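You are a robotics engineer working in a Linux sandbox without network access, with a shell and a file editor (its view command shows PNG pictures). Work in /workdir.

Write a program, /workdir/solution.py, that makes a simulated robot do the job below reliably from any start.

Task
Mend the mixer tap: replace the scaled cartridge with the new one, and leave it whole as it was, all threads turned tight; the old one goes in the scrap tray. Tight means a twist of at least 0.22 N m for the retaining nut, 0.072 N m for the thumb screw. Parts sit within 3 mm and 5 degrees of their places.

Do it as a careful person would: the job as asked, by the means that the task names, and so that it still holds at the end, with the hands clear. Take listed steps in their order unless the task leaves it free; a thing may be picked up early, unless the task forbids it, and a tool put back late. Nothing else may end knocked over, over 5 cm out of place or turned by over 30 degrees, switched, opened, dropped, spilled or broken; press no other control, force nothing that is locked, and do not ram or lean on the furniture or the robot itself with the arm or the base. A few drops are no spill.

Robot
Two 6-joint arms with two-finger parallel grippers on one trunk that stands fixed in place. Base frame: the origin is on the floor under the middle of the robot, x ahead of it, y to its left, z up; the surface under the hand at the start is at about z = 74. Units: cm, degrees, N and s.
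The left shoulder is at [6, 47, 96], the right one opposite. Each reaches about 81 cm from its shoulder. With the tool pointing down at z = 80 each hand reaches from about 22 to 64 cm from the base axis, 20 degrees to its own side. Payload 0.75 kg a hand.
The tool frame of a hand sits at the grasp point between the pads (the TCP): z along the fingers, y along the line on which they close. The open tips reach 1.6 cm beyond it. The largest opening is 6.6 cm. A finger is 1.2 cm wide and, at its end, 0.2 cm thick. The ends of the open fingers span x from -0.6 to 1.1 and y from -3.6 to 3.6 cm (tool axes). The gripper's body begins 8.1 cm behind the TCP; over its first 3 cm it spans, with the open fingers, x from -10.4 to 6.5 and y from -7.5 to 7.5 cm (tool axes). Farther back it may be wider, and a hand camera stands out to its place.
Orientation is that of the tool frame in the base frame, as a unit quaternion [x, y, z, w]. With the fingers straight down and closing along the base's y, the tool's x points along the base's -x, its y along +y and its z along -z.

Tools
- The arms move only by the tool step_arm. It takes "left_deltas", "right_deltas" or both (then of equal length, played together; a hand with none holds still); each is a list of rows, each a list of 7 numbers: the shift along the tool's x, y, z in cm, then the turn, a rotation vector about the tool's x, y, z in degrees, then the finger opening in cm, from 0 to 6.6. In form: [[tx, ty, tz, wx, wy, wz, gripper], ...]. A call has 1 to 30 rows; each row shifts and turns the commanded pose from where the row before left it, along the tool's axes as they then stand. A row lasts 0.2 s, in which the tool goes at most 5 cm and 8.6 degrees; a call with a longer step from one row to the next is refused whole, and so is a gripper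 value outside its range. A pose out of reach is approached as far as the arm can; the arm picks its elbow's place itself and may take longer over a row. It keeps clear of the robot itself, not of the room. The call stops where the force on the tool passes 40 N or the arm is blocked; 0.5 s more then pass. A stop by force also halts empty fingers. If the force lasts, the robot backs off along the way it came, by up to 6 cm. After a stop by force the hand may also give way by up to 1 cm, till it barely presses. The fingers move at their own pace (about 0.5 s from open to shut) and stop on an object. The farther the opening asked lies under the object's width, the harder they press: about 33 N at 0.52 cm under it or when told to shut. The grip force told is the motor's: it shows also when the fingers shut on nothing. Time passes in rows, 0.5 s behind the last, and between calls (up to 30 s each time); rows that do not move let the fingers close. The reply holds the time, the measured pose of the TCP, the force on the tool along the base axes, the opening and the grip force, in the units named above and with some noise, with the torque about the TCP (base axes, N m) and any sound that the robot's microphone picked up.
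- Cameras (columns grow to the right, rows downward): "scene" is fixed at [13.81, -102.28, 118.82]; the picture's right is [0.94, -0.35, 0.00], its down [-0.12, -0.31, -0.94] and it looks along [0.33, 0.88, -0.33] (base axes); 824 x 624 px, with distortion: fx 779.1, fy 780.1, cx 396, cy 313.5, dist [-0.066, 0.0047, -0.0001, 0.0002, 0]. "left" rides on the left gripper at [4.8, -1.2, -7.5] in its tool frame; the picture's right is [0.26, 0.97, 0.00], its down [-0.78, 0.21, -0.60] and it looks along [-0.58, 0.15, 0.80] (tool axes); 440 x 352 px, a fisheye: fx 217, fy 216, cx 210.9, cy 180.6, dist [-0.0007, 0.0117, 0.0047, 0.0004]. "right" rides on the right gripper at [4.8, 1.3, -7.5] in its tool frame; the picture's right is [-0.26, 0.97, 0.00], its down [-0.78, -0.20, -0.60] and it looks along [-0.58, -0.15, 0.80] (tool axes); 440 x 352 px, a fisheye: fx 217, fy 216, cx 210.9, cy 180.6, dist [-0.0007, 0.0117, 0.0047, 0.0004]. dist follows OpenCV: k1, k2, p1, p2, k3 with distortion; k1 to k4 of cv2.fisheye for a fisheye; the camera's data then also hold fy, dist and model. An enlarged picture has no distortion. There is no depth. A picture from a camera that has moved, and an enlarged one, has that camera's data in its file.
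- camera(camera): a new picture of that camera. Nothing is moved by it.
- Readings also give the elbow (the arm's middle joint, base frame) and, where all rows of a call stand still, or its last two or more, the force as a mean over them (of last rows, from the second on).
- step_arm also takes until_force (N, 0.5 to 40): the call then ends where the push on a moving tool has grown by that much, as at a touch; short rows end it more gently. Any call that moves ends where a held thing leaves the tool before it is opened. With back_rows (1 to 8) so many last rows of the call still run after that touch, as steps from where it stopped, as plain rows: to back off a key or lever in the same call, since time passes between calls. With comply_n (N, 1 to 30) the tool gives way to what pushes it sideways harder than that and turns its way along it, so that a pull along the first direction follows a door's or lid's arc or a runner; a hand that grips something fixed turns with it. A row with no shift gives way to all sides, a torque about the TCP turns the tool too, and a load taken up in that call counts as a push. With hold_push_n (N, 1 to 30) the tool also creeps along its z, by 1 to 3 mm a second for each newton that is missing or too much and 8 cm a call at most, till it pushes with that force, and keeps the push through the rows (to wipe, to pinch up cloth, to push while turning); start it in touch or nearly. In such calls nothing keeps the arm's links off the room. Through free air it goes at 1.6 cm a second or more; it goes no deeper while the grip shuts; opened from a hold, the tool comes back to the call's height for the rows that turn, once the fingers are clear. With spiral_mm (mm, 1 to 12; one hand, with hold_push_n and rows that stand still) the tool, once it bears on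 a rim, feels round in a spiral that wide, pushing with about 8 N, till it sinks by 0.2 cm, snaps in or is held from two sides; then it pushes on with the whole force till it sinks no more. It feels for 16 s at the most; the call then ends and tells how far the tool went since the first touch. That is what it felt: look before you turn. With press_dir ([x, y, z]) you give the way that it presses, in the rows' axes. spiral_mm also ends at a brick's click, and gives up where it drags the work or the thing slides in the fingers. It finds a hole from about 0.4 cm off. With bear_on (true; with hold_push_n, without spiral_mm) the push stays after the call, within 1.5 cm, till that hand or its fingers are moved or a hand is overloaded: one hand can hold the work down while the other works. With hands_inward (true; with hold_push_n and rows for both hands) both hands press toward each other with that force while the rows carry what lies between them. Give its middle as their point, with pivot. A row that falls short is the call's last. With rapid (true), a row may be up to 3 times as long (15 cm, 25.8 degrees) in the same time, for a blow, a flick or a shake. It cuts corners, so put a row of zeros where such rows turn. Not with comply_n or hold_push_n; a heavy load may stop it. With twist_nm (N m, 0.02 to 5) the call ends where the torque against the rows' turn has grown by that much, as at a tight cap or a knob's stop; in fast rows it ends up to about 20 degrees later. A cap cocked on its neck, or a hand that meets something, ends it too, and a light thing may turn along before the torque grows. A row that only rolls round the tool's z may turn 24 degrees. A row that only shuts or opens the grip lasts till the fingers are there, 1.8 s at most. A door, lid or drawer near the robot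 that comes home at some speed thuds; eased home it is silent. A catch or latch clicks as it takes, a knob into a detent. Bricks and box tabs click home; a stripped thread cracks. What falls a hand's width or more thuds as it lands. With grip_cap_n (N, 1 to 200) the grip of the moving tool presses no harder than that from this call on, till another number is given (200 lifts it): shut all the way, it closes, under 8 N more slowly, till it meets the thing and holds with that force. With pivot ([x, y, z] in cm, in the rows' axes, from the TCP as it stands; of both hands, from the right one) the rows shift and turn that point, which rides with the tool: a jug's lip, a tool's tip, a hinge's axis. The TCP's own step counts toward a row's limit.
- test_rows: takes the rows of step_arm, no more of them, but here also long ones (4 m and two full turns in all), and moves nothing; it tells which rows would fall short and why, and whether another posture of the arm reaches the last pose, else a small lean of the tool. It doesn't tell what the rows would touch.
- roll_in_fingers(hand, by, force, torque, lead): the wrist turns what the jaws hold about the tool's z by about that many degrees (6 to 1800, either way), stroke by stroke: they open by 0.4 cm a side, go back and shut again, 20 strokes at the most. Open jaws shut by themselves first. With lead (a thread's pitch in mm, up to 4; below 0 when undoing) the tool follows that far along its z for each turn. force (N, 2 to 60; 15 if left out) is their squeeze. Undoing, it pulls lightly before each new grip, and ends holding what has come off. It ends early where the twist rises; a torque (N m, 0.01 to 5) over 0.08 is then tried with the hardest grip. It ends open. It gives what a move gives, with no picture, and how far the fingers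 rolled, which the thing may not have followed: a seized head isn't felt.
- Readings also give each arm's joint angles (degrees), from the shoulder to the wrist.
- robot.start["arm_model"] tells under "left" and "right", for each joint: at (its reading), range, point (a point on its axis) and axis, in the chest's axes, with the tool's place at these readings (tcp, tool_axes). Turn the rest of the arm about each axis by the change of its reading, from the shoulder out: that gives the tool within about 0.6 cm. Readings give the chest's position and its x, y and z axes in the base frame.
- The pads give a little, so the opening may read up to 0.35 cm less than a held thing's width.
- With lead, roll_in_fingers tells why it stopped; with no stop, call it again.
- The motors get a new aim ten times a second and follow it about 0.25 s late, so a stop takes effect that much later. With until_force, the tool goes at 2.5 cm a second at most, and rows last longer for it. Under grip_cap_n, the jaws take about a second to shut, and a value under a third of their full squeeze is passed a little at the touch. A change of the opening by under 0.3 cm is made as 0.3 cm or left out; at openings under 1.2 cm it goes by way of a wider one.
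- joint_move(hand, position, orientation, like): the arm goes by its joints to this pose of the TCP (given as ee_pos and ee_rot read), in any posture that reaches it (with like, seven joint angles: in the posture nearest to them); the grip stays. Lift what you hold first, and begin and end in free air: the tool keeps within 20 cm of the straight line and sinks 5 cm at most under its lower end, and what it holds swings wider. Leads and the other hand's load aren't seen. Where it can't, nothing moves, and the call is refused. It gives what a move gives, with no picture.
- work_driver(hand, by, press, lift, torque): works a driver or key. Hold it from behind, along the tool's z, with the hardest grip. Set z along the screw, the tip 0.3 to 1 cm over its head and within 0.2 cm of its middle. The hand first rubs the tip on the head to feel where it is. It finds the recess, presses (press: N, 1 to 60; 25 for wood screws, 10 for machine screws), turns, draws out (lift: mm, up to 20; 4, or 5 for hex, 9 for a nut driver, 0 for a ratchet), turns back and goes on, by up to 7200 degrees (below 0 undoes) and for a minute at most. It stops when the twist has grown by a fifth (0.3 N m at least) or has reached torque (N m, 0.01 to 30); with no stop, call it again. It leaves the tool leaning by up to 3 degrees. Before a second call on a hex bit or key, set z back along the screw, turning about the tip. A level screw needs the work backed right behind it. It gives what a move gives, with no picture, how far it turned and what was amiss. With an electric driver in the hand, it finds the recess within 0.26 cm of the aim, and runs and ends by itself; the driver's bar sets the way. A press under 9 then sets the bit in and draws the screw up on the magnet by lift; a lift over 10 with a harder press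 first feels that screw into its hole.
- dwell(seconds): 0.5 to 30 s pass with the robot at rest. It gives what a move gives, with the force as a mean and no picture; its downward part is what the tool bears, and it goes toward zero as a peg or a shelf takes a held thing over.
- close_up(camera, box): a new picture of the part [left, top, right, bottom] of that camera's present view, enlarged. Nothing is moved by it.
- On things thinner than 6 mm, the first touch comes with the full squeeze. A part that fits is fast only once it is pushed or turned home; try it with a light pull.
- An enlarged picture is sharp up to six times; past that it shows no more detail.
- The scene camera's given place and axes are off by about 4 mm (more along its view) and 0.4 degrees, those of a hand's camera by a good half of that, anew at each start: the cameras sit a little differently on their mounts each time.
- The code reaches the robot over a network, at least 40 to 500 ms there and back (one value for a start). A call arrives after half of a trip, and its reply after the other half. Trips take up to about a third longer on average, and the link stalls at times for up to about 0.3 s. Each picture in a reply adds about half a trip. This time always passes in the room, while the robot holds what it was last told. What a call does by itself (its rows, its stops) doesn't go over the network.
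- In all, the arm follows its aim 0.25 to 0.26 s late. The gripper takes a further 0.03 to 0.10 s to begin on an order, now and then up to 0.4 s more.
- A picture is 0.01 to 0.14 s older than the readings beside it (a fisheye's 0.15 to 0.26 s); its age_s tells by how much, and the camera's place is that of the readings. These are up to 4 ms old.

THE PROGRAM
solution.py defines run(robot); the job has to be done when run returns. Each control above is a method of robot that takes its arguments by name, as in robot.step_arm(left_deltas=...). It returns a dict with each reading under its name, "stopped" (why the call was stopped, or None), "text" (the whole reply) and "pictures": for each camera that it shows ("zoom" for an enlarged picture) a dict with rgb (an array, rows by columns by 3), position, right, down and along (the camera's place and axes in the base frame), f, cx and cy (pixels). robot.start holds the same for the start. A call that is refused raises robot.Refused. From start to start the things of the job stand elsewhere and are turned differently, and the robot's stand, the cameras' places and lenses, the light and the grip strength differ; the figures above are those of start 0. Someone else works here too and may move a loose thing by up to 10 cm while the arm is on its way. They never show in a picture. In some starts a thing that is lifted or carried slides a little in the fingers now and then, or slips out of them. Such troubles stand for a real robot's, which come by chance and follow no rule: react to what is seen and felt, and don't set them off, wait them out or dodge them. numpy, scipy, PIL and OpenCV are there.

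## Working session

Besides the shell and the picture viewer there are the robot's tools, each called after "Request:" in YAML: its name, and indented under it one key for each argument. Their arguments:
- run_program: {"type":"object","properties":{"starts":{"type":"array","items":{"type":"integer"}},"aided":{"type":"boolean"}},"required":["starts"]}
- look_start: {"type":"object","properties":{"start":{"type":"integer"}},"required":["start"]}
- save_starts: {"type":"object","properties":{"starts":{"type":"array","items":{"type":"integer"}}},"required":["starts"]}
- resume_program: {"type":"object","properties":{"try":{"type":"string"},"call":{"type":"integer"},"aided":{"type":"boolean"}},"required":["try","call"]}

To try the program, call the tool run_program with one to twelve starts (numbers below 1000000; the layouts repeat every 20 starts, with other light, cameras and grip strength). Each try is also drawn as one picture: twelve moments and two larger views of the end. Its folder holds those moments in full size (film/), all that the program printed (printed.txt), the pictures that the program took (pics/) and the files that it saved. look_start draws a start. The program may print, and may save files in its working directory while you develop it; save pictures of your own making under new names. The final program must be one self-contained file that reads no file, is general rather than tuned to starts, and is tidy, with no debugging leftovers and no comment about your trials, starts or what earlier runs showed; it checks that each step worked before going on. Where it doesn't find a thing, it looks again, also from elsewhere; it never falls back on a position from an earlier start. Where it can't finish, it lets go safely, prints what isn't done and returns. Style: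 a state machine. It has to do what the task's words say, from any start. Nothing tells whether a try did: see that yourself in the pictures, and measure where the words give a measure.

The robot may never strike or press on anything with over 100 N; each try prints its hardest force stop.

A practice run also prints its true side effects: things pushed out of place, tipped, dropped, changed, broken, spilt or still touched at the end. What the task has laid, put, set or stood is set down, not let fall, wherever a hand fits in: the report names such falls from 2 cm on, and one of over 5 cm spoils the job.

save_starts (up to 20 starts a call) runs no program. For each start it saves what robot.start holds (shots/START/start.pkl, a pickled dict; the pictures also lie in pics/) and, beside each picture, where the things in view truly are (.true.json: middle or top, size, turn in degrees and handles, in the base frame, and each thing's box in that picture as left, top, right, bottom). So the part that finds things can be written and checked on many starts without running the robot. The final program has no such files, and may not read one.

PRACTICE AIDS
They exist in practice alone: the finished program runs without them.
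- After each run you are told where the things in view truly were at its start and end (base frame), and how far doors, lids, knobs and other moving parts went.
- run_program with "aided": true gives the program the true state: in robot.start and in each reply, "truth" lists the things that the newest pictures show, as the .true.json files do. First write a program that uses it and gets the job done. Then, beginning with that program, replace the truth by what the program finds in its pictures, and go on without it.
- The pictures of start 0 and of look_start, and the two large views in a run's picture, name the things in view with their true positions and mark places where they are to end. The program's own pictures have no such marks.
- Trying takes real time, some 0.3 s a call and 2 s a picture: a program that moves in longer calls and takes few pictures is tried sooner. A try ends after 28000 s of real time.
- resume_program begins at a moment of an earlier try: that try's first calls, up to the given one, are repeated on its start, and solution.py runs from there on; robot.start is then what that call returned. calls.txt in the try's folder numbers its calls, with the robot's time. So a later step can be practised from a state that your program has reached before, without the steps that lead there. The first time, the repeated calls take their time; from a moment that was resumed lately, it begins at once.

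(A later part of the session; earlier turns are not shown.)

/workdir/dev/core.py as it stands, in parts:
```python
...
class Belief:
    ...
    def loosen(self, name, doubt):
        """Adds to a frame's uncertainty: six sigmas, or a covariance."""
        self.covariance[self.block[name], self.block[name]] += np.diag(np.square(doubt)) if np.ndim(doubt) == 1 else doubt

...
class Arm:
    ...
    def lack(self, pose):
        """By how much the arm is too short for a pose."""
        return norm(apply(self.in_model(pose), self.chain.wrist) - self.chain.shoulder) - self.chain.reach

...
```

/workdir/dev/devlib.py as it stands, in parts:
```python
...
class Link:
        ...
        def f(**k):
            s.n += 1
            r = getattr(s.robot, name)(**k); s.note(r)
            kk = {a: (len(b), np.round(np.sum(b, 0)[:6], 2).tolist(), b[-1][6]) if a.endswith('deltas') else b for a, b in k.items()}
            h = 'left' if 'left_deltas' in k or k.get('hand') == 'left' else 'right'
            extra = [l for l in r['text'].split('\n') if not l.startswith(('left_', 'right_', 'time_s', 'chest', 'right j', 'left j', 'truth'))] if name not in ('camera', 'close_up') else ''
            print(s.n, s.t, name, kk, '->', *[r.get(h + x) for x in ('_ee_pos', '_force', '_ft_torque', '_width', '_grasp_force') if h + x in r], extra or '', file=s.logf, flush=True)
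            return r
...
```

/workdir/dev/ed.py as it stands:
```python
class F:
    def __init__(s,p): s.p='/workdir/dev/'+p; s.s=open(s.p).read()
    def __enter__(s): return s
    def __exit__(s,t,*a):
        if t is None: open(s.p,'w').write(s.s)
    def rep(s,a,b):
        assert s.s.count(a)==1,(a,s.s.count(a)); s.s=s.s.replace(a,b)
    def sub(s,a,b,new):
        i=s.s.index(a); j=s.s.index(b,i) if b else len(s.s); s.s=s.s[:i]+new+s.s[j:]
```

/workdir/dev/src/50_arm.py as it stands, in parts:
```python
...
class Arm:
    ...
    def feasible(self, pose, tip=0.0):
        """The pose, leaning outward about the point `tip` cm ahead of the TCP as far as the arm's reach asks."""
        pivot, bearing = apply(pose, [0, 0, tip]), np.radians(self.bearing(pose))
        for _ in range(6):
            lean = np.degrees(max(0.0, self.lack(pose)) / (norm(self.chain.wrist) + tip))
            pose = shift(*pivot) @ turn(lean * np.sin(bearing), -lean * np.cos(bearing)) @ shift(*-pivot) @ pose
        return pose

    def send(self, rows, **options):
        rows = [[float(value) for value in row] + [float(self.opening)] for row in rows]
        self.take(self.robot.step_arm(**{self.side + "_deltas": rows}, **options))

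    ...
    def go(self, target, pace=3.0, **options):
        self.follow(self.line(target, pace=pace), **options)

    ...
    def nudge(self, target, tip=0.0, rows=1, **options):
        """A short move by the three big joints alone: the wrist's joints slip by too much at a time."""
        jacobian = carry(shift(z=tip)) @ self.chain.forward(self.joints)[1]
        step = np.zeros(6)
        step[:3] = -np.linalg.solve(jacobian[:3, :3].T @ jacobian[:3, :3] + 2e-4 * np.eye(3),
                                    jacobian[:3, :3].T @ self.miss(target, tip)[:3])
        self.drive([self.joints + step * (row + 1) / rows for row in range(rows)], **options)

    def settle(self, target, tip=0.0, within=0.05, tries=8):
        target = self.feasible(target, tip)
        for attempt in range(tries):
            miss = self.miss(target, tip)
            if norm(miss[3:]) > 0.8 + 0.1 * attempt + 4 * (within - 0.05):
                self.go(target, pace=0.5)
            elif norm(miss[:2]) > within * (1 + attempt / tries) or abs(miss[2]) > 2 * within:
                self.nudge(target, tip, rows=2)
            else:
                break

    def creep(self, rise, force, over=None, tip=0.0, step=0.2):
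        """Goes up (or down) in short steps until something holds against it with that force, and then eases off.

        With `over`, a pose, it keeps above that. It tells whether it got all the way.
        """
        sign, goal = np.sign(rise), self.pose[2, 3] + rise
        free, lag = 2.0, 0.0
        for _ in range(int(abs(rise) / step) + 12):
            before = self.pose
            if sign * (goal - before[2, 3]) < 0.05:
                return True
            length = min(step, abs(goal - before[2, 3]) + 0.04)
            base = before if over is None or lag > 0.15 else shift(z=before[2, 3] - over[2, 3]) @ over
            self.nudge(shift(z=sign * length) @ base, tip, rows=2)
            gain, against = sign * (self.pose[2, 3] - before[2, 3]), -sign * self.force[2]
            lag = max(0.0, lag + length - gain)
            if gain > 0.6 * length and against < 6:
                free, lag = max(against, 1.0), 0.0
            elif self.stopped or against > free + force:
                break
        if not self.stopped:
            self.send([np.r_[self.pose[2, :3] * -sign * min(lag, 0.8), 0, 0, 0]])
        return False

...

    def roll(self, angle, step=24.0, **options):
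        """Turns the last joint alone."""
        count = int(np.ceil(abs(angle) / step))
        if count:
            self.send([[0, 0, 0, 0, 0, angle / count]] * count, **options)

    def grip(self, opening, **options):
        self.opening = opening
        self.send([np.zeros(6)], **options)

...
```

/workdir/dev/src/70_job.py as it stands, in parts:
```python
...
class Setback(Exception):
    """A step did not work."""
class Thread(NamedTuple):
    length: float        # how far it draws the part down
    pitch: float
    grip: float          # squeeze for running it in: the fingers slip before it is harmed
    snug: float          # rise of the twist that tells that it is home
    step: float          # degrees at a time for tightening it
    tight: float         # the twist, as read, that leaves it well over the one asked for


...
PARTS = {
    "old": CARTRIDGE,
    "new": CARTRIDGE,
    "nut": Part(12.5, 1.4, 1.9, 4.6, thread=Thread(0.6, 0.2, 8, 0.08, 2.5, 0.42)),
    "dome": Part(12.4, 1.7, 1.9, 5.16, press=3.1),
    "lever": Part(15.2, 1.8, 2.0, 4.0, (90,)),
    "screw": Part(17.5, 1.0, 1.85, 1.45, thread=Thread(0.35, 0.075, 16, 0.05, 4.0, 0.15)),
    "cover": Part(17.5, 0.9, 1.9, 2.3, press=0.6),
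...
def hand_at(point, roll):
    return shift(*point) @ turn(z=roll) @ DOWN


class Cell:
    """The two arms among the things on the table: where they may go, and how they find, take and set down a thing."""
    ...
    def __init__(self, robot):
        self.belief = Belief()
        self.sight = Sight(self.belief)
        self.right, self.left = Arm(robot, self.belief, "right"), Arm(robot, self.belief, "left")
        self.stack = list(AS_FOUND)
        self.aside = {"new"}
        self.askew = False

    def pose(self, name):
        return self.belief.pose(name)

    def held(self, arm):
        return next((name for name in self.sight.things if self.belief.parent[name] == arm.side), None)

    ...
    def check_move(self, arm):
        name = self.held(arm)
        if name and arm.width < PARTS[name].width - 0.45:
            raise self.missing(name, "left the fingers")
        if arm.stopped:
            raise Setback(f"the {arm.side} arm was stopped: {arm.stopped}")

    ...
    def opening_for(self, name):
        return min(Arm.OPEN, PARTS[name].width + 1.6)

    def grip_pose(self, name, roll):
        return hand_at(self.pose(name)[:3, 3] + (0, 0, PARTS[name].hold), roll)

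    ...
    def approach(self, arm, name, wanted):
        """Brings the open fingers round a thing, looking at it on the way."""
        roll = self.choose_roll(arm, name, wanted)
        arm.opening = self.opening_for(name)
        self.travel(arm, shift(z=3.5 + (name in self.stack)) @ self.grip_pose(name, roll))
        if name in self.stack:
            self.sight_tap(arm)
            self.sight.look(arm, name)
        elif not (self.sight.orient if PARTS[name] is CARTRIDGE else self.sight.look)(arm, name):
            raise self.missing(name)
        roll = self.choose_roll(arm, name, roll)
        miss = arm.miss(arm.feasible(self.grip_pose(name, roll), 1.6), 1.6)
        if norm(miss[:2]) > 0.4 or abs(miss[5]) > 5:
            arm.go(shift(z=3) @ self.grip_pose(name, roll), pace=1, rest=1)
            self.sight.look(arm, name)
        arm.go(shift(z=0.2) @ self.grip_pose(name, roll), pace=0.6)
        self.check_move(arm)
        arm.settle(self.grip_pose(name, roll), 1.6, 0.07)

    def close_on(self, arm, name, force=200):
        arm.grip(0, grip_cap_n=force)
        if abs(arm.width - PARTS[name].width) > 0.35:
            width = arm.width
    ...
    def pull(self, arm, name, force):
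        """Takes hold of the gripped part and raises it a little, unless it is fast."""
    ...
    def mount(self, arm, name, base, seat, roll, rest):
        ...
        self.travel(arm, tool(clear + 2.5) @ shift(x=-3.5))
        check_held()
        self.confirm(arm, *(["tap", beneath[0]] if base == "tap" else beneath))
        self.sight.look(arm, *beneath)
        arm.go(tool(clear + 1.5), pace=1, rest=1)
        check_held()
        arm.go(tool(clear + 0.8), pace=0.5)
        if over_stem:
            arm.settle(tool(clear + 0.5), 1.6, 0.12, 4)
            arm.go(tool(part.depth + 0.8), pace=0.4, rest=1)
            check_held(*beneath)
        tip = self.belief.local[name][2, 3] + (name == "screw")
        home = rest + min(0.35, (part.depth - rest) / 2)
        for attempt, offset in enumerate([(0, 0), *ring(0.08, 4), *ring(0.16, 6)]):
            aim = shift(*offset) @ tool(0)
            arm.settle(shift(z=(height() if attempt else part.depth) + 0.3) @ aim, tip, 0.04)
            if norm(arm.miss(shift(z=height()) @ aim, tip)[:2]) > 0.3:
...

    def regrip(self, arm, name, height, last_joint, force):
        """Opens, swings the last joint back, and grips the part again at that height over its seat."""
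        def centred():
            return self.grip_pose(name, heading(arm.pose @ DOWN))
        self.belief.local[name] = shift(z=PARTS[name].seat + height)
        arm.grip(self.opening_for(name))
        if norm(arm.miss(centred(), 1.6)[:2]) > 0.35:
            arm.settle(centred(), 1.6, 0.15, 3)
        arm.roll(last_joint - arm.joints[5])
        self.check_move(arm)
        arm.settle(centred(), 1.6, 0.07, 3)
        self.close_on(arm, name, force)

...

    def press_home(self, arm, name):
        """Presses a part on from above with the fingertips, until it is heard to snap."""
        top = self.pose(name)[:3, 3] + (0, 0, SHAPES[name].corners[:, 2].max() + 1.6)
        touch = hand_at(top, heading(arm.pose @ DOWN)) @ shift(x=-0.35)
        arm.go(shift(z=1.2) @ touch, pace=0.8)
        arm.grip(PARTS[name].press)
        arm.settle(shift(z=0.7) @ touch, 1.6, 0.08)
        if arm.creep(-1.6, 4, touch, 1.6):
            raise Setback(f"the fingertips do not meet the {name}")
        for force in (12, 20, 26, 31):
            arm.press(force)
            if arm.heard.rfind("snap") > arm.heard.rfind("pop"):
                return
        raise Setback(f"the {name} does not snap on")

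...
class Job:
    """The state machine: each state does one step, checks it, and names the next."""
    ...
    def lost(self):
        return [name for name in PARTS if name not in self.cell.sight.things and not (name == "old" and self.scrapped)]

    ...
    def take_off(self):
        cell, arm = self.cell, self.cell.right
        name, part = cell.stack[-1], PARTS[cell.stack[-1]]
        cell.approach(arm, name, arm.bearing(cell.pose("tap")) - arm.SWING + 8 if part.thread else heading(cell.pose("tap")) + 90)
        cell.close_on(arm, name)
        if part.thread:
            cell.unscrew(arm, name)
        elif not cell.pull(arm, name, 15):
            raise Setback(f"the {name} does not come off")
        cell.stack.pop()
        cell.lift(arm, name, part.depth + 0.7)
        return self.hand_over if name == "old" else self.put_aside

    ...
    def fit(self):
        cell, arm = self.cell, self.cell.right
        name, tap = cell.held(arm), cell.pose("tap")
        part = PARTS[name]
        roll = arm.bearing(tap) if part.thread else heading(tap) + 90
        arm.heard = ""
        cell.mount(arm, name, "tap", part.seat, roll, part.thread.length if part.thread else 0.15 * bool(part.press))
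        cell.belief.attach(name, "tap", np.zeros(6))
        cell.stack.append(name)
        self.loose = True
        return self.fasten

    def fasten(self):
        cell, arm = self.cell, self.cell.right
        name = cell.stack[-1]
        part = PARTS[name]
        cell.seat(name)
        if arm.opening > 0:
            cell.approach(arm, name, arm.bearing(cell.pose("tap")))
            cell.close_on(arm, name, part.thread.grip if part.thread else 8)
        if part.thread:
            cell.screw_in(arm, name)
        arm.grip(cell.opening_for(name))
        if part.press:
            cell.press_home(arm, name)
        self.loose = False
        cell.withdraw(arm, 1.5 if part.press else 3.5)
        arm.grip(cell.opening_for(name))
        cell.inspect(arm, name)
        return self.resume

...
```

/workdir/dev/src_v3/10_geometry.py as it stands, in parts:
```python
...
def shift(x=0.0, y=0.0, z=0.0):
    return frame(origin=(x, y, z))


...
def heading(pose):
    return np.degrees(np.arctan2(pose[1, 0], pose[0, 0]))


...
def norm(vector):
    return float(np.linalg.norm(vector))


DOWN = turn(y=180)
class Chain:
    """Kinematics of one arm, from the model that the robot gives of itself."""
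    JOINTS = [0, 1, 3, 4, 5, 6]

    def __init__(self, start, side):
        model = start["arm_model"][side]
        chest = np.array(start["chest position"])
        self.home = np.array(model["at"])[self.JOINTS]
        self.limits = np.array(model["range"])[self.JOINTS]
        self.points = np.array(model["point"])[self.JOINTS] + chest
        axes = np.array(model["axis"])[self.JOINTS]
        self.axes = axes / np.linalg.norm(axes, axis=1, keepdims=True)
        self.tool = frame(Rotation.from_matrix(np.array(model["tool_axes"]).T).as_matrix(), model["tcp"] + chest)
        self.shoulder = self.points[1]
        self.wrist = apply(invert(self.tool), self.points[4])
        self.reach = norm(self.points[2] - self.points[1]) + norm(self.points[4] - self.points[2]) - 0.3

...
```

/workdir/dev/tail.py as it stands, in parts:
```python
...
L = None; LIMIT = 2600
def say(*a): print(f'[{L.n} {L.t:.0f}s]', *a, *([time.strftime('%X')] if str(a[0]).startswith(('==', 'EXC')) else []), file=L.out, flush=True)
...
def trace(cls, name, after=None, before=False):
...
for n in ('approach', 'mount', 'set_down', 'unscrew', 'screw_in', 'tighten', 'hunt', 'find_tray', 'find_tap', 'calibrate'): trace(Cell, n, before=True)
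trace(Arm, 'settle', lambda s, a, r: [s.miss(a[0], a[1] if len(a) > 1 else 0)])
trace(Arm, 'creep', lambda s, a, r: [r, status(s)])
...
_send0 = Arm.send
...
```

```bash
cd /workdir/dev; cp -r src src_v4; python3 - <<'E'
from ed import F
with F('src/10_geometry.py') as f:
    f.rep("norm(self.points[4] - self.points[2]) - 0.3","norm(self.points[4] - self.points[2]) - self.SPARE")
    f.rep("    JOINTS = [0, 1, 3, 4, 5, 6]\n","    JOINTS = [0, 1, 3, 4, 5, 6]\n    SPARE = 1.8    # reach that is left unused: a stretched arm is hard to steer\n")
with F('src/50_arm.py') as f:
    f.sub("    def settle(","    def creep(",'''    def settle(self, target, tip=0.0, within=0.07):
        """Brings the point `tip` cm ahead of the TCP to its place, asking less as it goes on, and tells whether it did."""
        target = self.feasible(target, tip)
        for attempt in range(20):
            miss, ease = self.miss(target, tip), min(1 + attempt / 8, 2.2)
            if norm(miss[3:]) > ease * (0.6 + 4 * within):
                self.go(target, pace=0.5)
            elif norm(miss[:2]) > ease * within or abs(miss[2]) > ease * max(within, 0.14):
                self.nudge(target, tip, rows=2)
            else:
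                return True
            if self.stopped or self.force[2] > 13:
                break
        return False

''')
    f.sub("    def roll(","    def grip(",'''    def roll(self, angle, step=24.0, **options):
        """Turns the last joint alone."""
        count = int(np.ceil(abs(angle) / step))
        for first in range(0, count, 30):
            self.send([[0, 0, 0, 0, 0, angle / count]] * min(30, count - first), **options)
            if self.stopped:
                return

''')
with F('src/70_job.py') as f:
    f.rep("    grip: float          # squeeze for running it in: the fingers slip before it is harmed\n","    pace: float          # degrees a row for running it in\n")
    f.rep("Thread(0.6, 0.2, 8, 0.08, 2.5, 0.42)","Thread(0.6, 0.2, 5.5, 0.1, 2.5, 0.42)")
    f.rep("Thread(0.35, 0.075, 16, 0.05, 4.0, 0.15)","Thread(0.35, 0.075, 11, 0.06, 4.0, 0.15)")
    f.rep("        self.askew = False\n\n    def pose(","        self.askew = False\n        self.proud = 0.0    # how far the top part stands up on its thread, going by the turns\n\n    def pose(")
    f.rep("""        arm.settle(self.grip_pose(name, roll), 1.6, 0.07)

    def close_on(self, arm, name, force=200):
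        arm.grip(0, grip_cap_n=force)
""","""
    def close_on(self, arm, name):
        \"\"\"Centres the open fingers on a thing, and shuts them.\"\"\"
        if not arm.settle(self.grip_pose(name, heading(arm.pose @ DOWN)), 1.6):
            raise Setback(f"the fingers do not get round the {name}")
        arm.grip(0)
""")
    f.rep("1.6, 0.12, 4)","1.6, 0.12)")
    f.sub("    def regrip(","    def press_home(",'''    def regrip(self, arm, name, last_joint):
        """Opens, swings the last joint back, and grips the part again."""
        self.belief.local[name] = shift(z=PARTS[name].seat + np.clip(self.proud, 0, PARTS[name].thread.length))
        arm.grip(self.opening_for(name))
        arm.settle(self.grip_pose(name, heading(arm.pose @ DOWN)), 1.6, 0.35)
        arm.roll(last_joint - arm.joints[5])
        self.check_move(arm)
        self.close_on(arm, name)

    def unscrew(self, arm, name):
        """Undoes the gripped part, stroke by stroke, until a light pull lifts it."""
        thread = PARTS[name].thread
        for _ in range(int(2 * thread.length / thread.pitch) + 2):
            angle = arm.joints[5] + arm.SWING
            arm.roll(-angle)
            self.proud += thread.pitch * angle / 360
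            self.check_move(arm)
            if self.proud > thread.length:
                self.belief.local[name] = shift(z=PARTS[name].seat + thread.length)
                self.belief.loosen(name, [0.03, 0.03, 0.1, 0.5, 0.5, 0])
                if self.pull(arm, name, 6):
                    self.proud = 0.0
                    return
            self.regrip(arm, name, arm.SWING)
        raise Setback(f"the {name} does not come off")

    def screw_in(self, arm, name):
        """Runs the gripped part down its thread, stroke by stroke, and tightens it."""
        thread = PARTS[name].thread
        for _ in range(int(2 * thread.length / thread.pitch) + 2):
            before = arm.joints[5]
            arm.send([[0, 0, 0.12, 0, 0, 0]])
            arm.roll(arm.SWING - before, thread.pace, twist_nm=thread.snug)
            self.proud -= thread.pitch * (arm.joints[5] - before) / 360
            if arm.stopped and self.tighten(arm, name):
                self.proud = 0.0
                return
            self.regrip(arm, name, -arm.SWING)
        raise Setback(f"the {name} does not get tight")

    def tighten(self, arm, name):
        thread, twists = PARTS[name].thread, []
        self.regrip(arm, name, min(arm.joints[5], 70))
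        for count in range(20):
            arm.send([[0, 0, 0, 0, 0, thread.step], np.zeros(6), np.zeros(6)])
            twists.append(arm.torque[2])
            if count > 1 and np.mean(twists[-3:]) > thread.tight:
                return True
            if count > 8 and np.mean(twists[-4:]) < 0.4 * thread.tight:
                break
        return False

''')
    f.rep("cell.close_on(arm, name, part.thread.grip if part.thread else 8)","cell.close_on(arm, name)")
    f.rep("        cell.stack.append(name)\n        self.loose = True\n","        cell.stack.append(name)\n        cell.proud, self.loose = part.thread.length if part.thread else 0.0, True\n")
E
grep -n "lack\|settle\|close_on" src/70_job.py
```

```text
255:    def close_on(self, arm, name):
257:        if not arm.settle(self.grip_pose(name, heading(arm.pose @ DOWN)), 1.6):
295:        self.close_on(arm, name)
314:        arm.settle(self.placing(name, shift(z=0.5) @ pose), tip, 0.25)
382:            arm.settle(tool(clear + 0.5), 1.6, 0.12)
389:            arm.settle(shift(z=(height() if attempt else part.depth) + 0.3) @ aim, tip, 0.04)
405:        arm.settle(self.grip_pose(name, heading(arm.pose @ DOWN)), 1.6, 0.35)
408:        self.close_on(arm, name)
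459:        arm.settle(shift(z=0.7) @ touch, 1.6, 0.08)
567:        cell.close_on(arm, name)
595:                  if arm.lack(hand_at((x, y, 84), 0)) < -1]
598:            return 0.3 * min(point[0], 33) - 3 * max(-1, cell.left.lack(hand_at(point + (0, 0, 10), 0)))
643:            cell.close_on(arm, name)
```

```bash
cd /workdir/dev; python3 - <<'E'
from ed import F
with F('src/70_job.py') as f:
    f.rep("if arm.lack(hand_at((x, y, 84), 0)) < -1]","if arm.lack(hand_at((x, y, 84), 0)) < 0]")
    f.rep("3 * max(-1, cell.left.lack(","3 * max(0, cell.left.lack(")
with F('tail.py') as f:
    f.rep("trace(Arm, 'settle', lambda s, a, r: [s.miss(a[0], a[1] if len(a) > 1 else 0)])","trace(Arm, 'settle', lambda s, a, r: [r, s.miss(a[0], a[1] if len(a) > 1 else 0), 'elbow %.0f' % s.joints[2]])")
E
cat tail.py > exp1.py; cat >> exp1.py <<'E'
def truth(tag, arm):
    L.camera(camera='right'); t = L.fresh.get('thumb screw') or {}
    say('  T', tag, 'q6 %.1f' % arm.joints[5], 'Tz', arm.torque[2], 'p', arm.pose[:3, 3], 'yaw', t.get('yaw'), t.get('centre'), t.get('tilt'), {k: v for k, v in t.items() if k not in ('name', 'centre', 'size', 'yaw', 'tilt', 'foot_top_z', 'box')})
def probes(arm, step, n, tag, every=1):
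    for i in range(n):
        _send0(arm, [[0, 0, 0, 0, 0, step], np.zeros(6), np.zeros(6), np.zeros(6)])
        if i % every == 0: truth(tag, arm)
        else: say('  t', tag, 'q6 %.1f' % arm.joints[5], 'Tz', arm.torque[2])
_un = Cell.unscrew
def _un1(s, arm, name):
    if not getattr(s, 'probed', 0):
        s.probed = 1
        truth('first', arm); probes(arm, -2, 12, 'undo', 2)
    _un(s, arm, name)
Cell.unscrew = _un1
_ti = Cell.tighten
def _ti1(s, arm, name):
    truth('snug', arm)
    s.regrip(arm, name, min(arm.joints[5], 30)); truth('regripped', arm)
    probes(arm, 3, 30, 'tight', 3)
    s.regrip(arm, name, arm.joints[5]); truth('regripped', arm)
    probes(arm, -2, 16, 'undo2', 2)
    probes(arm, 3, 16, 'tight2', 3)
    return True
Cell.tighten = _ti1
_res, _pa = Job.resume, Job.put_aside
def resume(s):
    c = s.cell
    if not getattr(s, 'phase', 0) or s.lost(): return _res(s)
    return s.fit if c.held(c.right) else s.fasten if s.loose else s.finish if 'cover' in c.stack else s.fetch
def put_aside(s):
    if s.cell.held(s.cell.right) == 'screw': s.phase = 1; return s.fit
    return _pa(s)
Job.resume, Job.put_aside = resume, put_aside
E
cd ..; python3 dev/build.py dev/exp1.py; cd dev; python3 chk.py
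```

```text
long lines [363, 369, 393]
```

Request:
run_program:
  starts: [2,22,13,14,9,11,5,7]
  aided: true

```text
start 2: the program ran to its end; ended at 432 s after 236 calls; force stops 0; side effects: none; picture: runs/025_start2/film.png
truly, at the start (base frame, cm): mixer body middle [37.7, 0.2, 80.7], turned -95.0 degrees; new cartridge middle [48.0, -47.1, 77.7], turned -105.0 degrees; mixer lever middle [36.3, 0.3, 90.7], turned -95.0 degrees; dome shroud middle [39.6, 0.0, 87.8], turned -95.0 degrees; screw cover middle [39.6, 0.0, 92.2], turned -95.0 degrees; scrap top [39.2, 26.3, 74.4], turned -111.0 degrees; scrap tray middle [39.2, 26.3, 75.5], turned -111.0 degrees
truly, at the end (base frame, cm): mixer body middle [42.6, -4.3, 80.7], turned -70.0 degrees; new cartridge middle [48.0, -47.1, 77.7], turned -105.0 degrees; mixer lever middle [41.3, -4.8, 90.7], turned -68.0 degrees; dome shroud middle [44.4, -3.6, 87.8], turned -70.0 degrees; thumb screw middle [44.4, -3.6, 91.5], turned -135.0 degrees; screw cover middle [39.5, -30.3, 75.1], turned -180.0 degrees; scrap top [39.2, 26.3, 74.4], turned -111.0 degrees; scrap tray middle [39.2, 26.3, 75.5], turned -111.0 degrees; brown parts tray middle [42.3, -37.4, 74.8], turned -105.0 degrees
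take_off: the right arm was stopped: stopped in row 6 (right hand): the held thing left the tool; the commanded pose is now the measured one
fasten: the fingers shut to 0.0 cm, which is not the screw
fasten: the tap is not where it was
fasten: the tap is not where it was
fasten: the tap is not where it was
Not done: the old cartridge is not in the scrap tray; not fitted: new, nut, dome, lever, screw, cover
end 236 ['old', 'nut', 'dome', 'lever', 'screw']

start 22: the program ran to its end; ended at 759 s after 397 calls; force stops 0; side effects: none; picture: runs/025_start22/film.png
truly, at the start (base frame, cm): mixer body middle [37.7, 0.2, 80.7], turned -95.0 degrees; new cartridge middle [48.0, -47.1, 77.7], turned -105.0 degrees; mixer lever middle [36.3, 0.3, 90.7], turned -95.0 degrees; dome shroud middle [39.6, 0.0, 87.8], turned -95.0 degrees; screw cover middle [39.6, 0.0, 92.2], turned -95.0 degrees; scrap top [39.2, 26.3, 74.4], turned -111.0 degrees; scrap tray middle [39.2, 26.3, 75.5], turned -111.0 degrees
truly, at the end (base frame, cm): mixer body middle [39.2, -0.5, 80.7], turned -101.0 degrees; new cartridge middle [48.0, -47.1, 77.7], turned -105.0 degrees; mixer lever middle [37.8, -0.5, 90.7], turned -96.0 degrees; dome shroud middle [41.1, -0.9, 87.8], turned -101.0 degrees; screw cover middle [41.1, -0.9, 92.2], turned -102.0 degrees; scrap top [39.2, 26.3, 74.4], turned -111.0 degrees; scrap tray middle [39.2, 26.3, 75.5], turned -111.0 degrees; brown parts tray middle [42.3, -37.3, 74.8], turned -105.0 degrees
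take_off: the cover does not come off
fasten: the fingers do not get round the screw
end 397 ['old', 'nut', 'dome', 'lever', 'screw', 'cover']

start 13: the program ran to its end; ended at 583 s after 346 calls; force stops 0; side effects: none; picture: runs/025_start13/film.png
truly, at the start (base frame, cm): mixer body middle [37.5, 0.1, 80.7], turned -161.0 degrees; new cartridge middle [54.6, -45.4, 77.7], turned -79.0 degrees; mixer lever middle [37.1, 1.4, 90.7], turned -161.0 degrees; dome shroud middle [38.2, -1.8, 87.8], turned -161.0 degrees; screw cover middle [38.2, -1.8, 92.2], turned -161.0 degrees; scrap top [39.7, 27.8, 74.4], turned -111.0 degrees; scrap tray middle [39.7, 27.8, 75.5], turned -111.0 degrees; brown parts tray middle [45.2, -39.1, 74.8], turned -79.0 degrees
truly, at the end (base frame, cm): mixer body middle [37.5, 0.1, 80.7], turned -161.0 degrees; new cartridge middle [54.6, -45.3, 77.7], turned -79.0 degrees; mixer lever middle [37.1, 1.4, 90.7], turned -161.0 degrees; dome shroud middle [38.2, -1.8, 87.8], turned -161.0 degrees; screw cover middle [38.2, -1.8, 92.2], turned -163.0 degrees; scrap top [39.7, 27.8, 74.4], turned -111.0 degrees; scrap tray middle [39.7, 27.8, 75.5], turned -111.0 degrees; brown parts tray middle [45.2, -39.1, 74.8], turned -79.0 degrees
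end 346 ['old', 'nut', 'dome', 'lever', 'screw', 'cover']

start 14: the program ran to its end; ended at 601 s after 342 calls; force stops 0; side effects: none; picture: runs/025_start14/film.png
truly, at the start (base frame, cm): mixer body middle [33.5, 2.2, 80.7], turned -136.0 degrees; new cartridge middle [46.2, -38.6, 77.7], turned -101.0 degrees; mixer lever middle [32.5, 3.2, 90.7], turned -136.0 degrees; dome shroud middle [34.8, 0.8, 87.8], turned -136.0 degrees; screw cover middle [34.8, 0.8, 92.2], turned -136.0 degrees; scrap top [37.7, 30.1, 74.4], turned -106.0 degrees; scrap tray middle [37.7, 30.1, 75.5], turned -106.0 degrees; brown parts tray middle [39.8, -29.2, 74.8], turned -101.0 degrees
truly, at the end (base frame, cm): mixer body middle [33.5, 2.2, 80.7], turned -136.0 degrees; new cartridge middle [46.2, -38.6, 77.7], turned -101.0 degrees; mixer lever middle [32.4, 3.1, 90.7], turned -132.0 degrees; dome shroud middle [34.8, 0.8, 87.8], turned -136.0 degrees; screw cover middle [34.8, 0.8, 92.2], turned -153.0 degrees; scrap top [37.7, 30.1, 74.4], turned -106.0 degrees; scrap tray middle [37.7, 30.1, 75.5], turned -106.0 degrees; brown parts tray middle [39.8, -29.2, 74.8], turned -101.0 degrees; front grille middle [47.0, -44.5, 63.6], turned -90.0 degrees
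fetch: the cover is not where it was
end 342 ['old', 'nut', 'dome', 'lever', 'screw', 'cover']

start 9: the program ran to its end; ended at 520 s after 324 calls; force stops 0; side effects: none; picture: runs/025_start9/film.png
truly, at the start (base frame, cm): mixer body middle [37.3, -11.9, 80.7], turned -160.0 degrees; new cartridge middle [51.8, -50.9, 77.7], turned -91.0 degrees; mixer lever middle [36.9, -10.6, 90.7], turned -160.0 degrees; dome shroud middle [38.0, -13.7, 87.8], turned -160.0 degrees; screw cover middle [38.0, -13.7, 92.2], turned -160.0 degrees; scrap top [38.2, 26.3, 74.4], turned -73.0 degrees; brown parts tray middle [43.9, -42.7, 74.8], turned -91.0 degrees; scrap tray middle [38.2, 26.3, 75.5], turned -73.0 degrees
truly, at the end (base frame, cm): mixer body middle [37.3, -11.9, 80.7], turned -160.0 degrees; new cartridge middle [51.8, -50.9, 77.7], turned -91.0 degrees; mixer lever middle [36.8, -10.6, 90.7], turned -160.0 degrees; dome shroud middle [38.0, -13.7, 87.8], turned -160.0 degrees; screw cover middle [38.0, -13.7, 92.2], turned -164.0 degrees; scrap top [38.2, 26.3, 74.4], turned -73.0 degrees; scrap tray middle [38.2, 26.3, 75.5], turned -73.0 degrees; brown parts tray middle [43.9, -42.7, 74.8], turned -91.0 degrees
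end 324 ['old', 'nut', 'dome', 'lever', 'screw', 'cover']

start 11: the program ran to its end; ended at 613 s after 349 calls; force stops 0; side effects: none; picture: runs/025_start11/film.png
truly, at the start (base frame, cm): mixer body middle [38.2, -19.8, 80.7], turned -88.0 degrees; new cartridge middle [50.5, -59.2, 77.7], turned -99.0 degrees; mixer lever middle [36.8, -19.9, 90.7], turned -88.0 degrees; dome shroud middle [40.2, -19.7, 87.8], turned -88.0 degrees; screw cover middle [40.2, -19.7, 92.2], turned -88.0 degrees; scrap top [39.0, 17.9, 74.4], turned -74.0 degrees; scrap tray middle [39.0, 17.9, 75.5], turned -74.0 degrees; brown parts tray middle [43.9, -50.0, 74.8], turned -99.0 degrees
truly, at the end (base frame, cm): mixer body middle [38.3, -19.8, 80.7], turned -88.0 degrees; new cartridge middle [50.5, -59.2, 77.7], turned -99.0 degrees; mixer lever middle [36.9, -19.8, 90.7], turned -88.0 degrees; dome shroud middle [40.2, -19.8, 87.8], turned -88.0 degrees; screw cover middle [40.2, -19.8, 92.2], turned -81.0 degrees; scrap top [39.0, 17.9, 74.4], turned -74.0 degrees; scrap tray middle [39.0, 17.9, 75.5], turned -74.0 degrees; brown parts tray middle [43.9, -50.0, 74.8], turned -99.0 degrees
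take_off: the cover does not come off
end 349 ['old', 'nut', 'dome', 'lever', 'screw', 'cover']

start 5: the program ran to its end; ended at 526 s after 346 calls; force stops 0; side effects: none; picture: runs/025_start5/film.png
truly, at the start (base frame, cm): mixer body middle [42.7, -7.4, 80.7], turned -175.0 degrees; new cartridge middle [44.7, -59.0, 77.7], turned -100.0 degrees; mixer lever middle [42.5, -6.0, 90.7], turned -175.0 degrees; dome shroud middle [42.9, -9.4, 87.8], turned -175.0 degrees; screw cover middle [42.9, -9.4, 92.2], turned -175.0 degrees; scrap top [36.2, 16.2, 74.4], turned -87.0 degrees; scrap tray middle [36.2, 16.2, 75.5], turned -87.0 degrees; tap leaflet middle [66.3, -18.2, 87.3], turned -94.0 degrees; brown parts tray middle [38.3, -49.7, 74.8], turned -100.0 degrees
truly, at the end (base frame, cm): mixer body middle [42.7, -7.5, 80.7], turned -175.0 degrees; new cartridge middle [44.7, -59.0, 77.7], turned -100.0 degrees; mixer lever middle [42.6, -6.1, 90.7], turned -175.0 degrees; dome shroud middle [42.9, -9.4, 87.8], turned -175.0 degrees; screw cover middle [42.9, -9.4, 92.2], turned -174.0 degrees; scrap top [36.2, 16.2, 74.4], turned -87.0 degrees; brown parts tray middle [38.3, -49.7, 74.8], turned -100.0 degrees; scrap tray middle [36.2, 16.2, 75.5], turned -87.0 degrees; tap leaflet middle [66.3, -18.2, 87.3], turned -94.0 degrees
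end 346 ['old', 'nut', 'dome', 'lever', 'screw', 'cover']

start 7: the program ran to its end; ended at 600 s after 356 calls; force stops 0; side effects: none; picture: runs/025_start7/film.png
truly, at the start (base frame, cm): mixer body middle [44.1, -7.9, 80.7], turned -153.0 degrees; new cartridge middle [43.8, -47.0, 77.7], turned -98.0 degrees; mixer lever middle [43.4, -6.7, 90.7], turned -153.0 degrees; dome shroud middle [44.9, -9.7, 87.8], turned -153.0 degrees; screw cover middle [44.9, -9.7, 92.2], turned -153.0 degrees; scrap top [36.3, 25.1, 74.4], turned -100.0 degrees; scrap tray middle [36.3, 25.1, 75.5], turned -100.0 degrees; brown parts tray middle [37.1, -37.9, 74.8], turned -98.0 degrees
truly, at the end (base frame, cm): mixer body middle [44.1, -7.9, 80.7], turned -153.0 degrees; new cartridge middle [43.8, -47.0, 77.7], turned -98.0 degrees; mixer lever middle [43.4, -6.7, 90.7], turned -154.0 degrees; dome shroud middle [44.9, -9.7, 87.8], turned -153.0 degrees; screw cover middle [44.9, -9.7, 92.2], turned 117.0 degrees; scrap top [36.3, 25.1, 74.4], turned -100.0 degrees; brown parts tray middle [37.1, -37.9, 74.8], turned -98.0 degrees; scrap tray middle [36.3, 25.1, 75.5], turned -100.0 degrees
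fetch: the cover is not where it was
end 356 ['old', 'nut', 'dome', 'lever', 'screw', 'cover']
```

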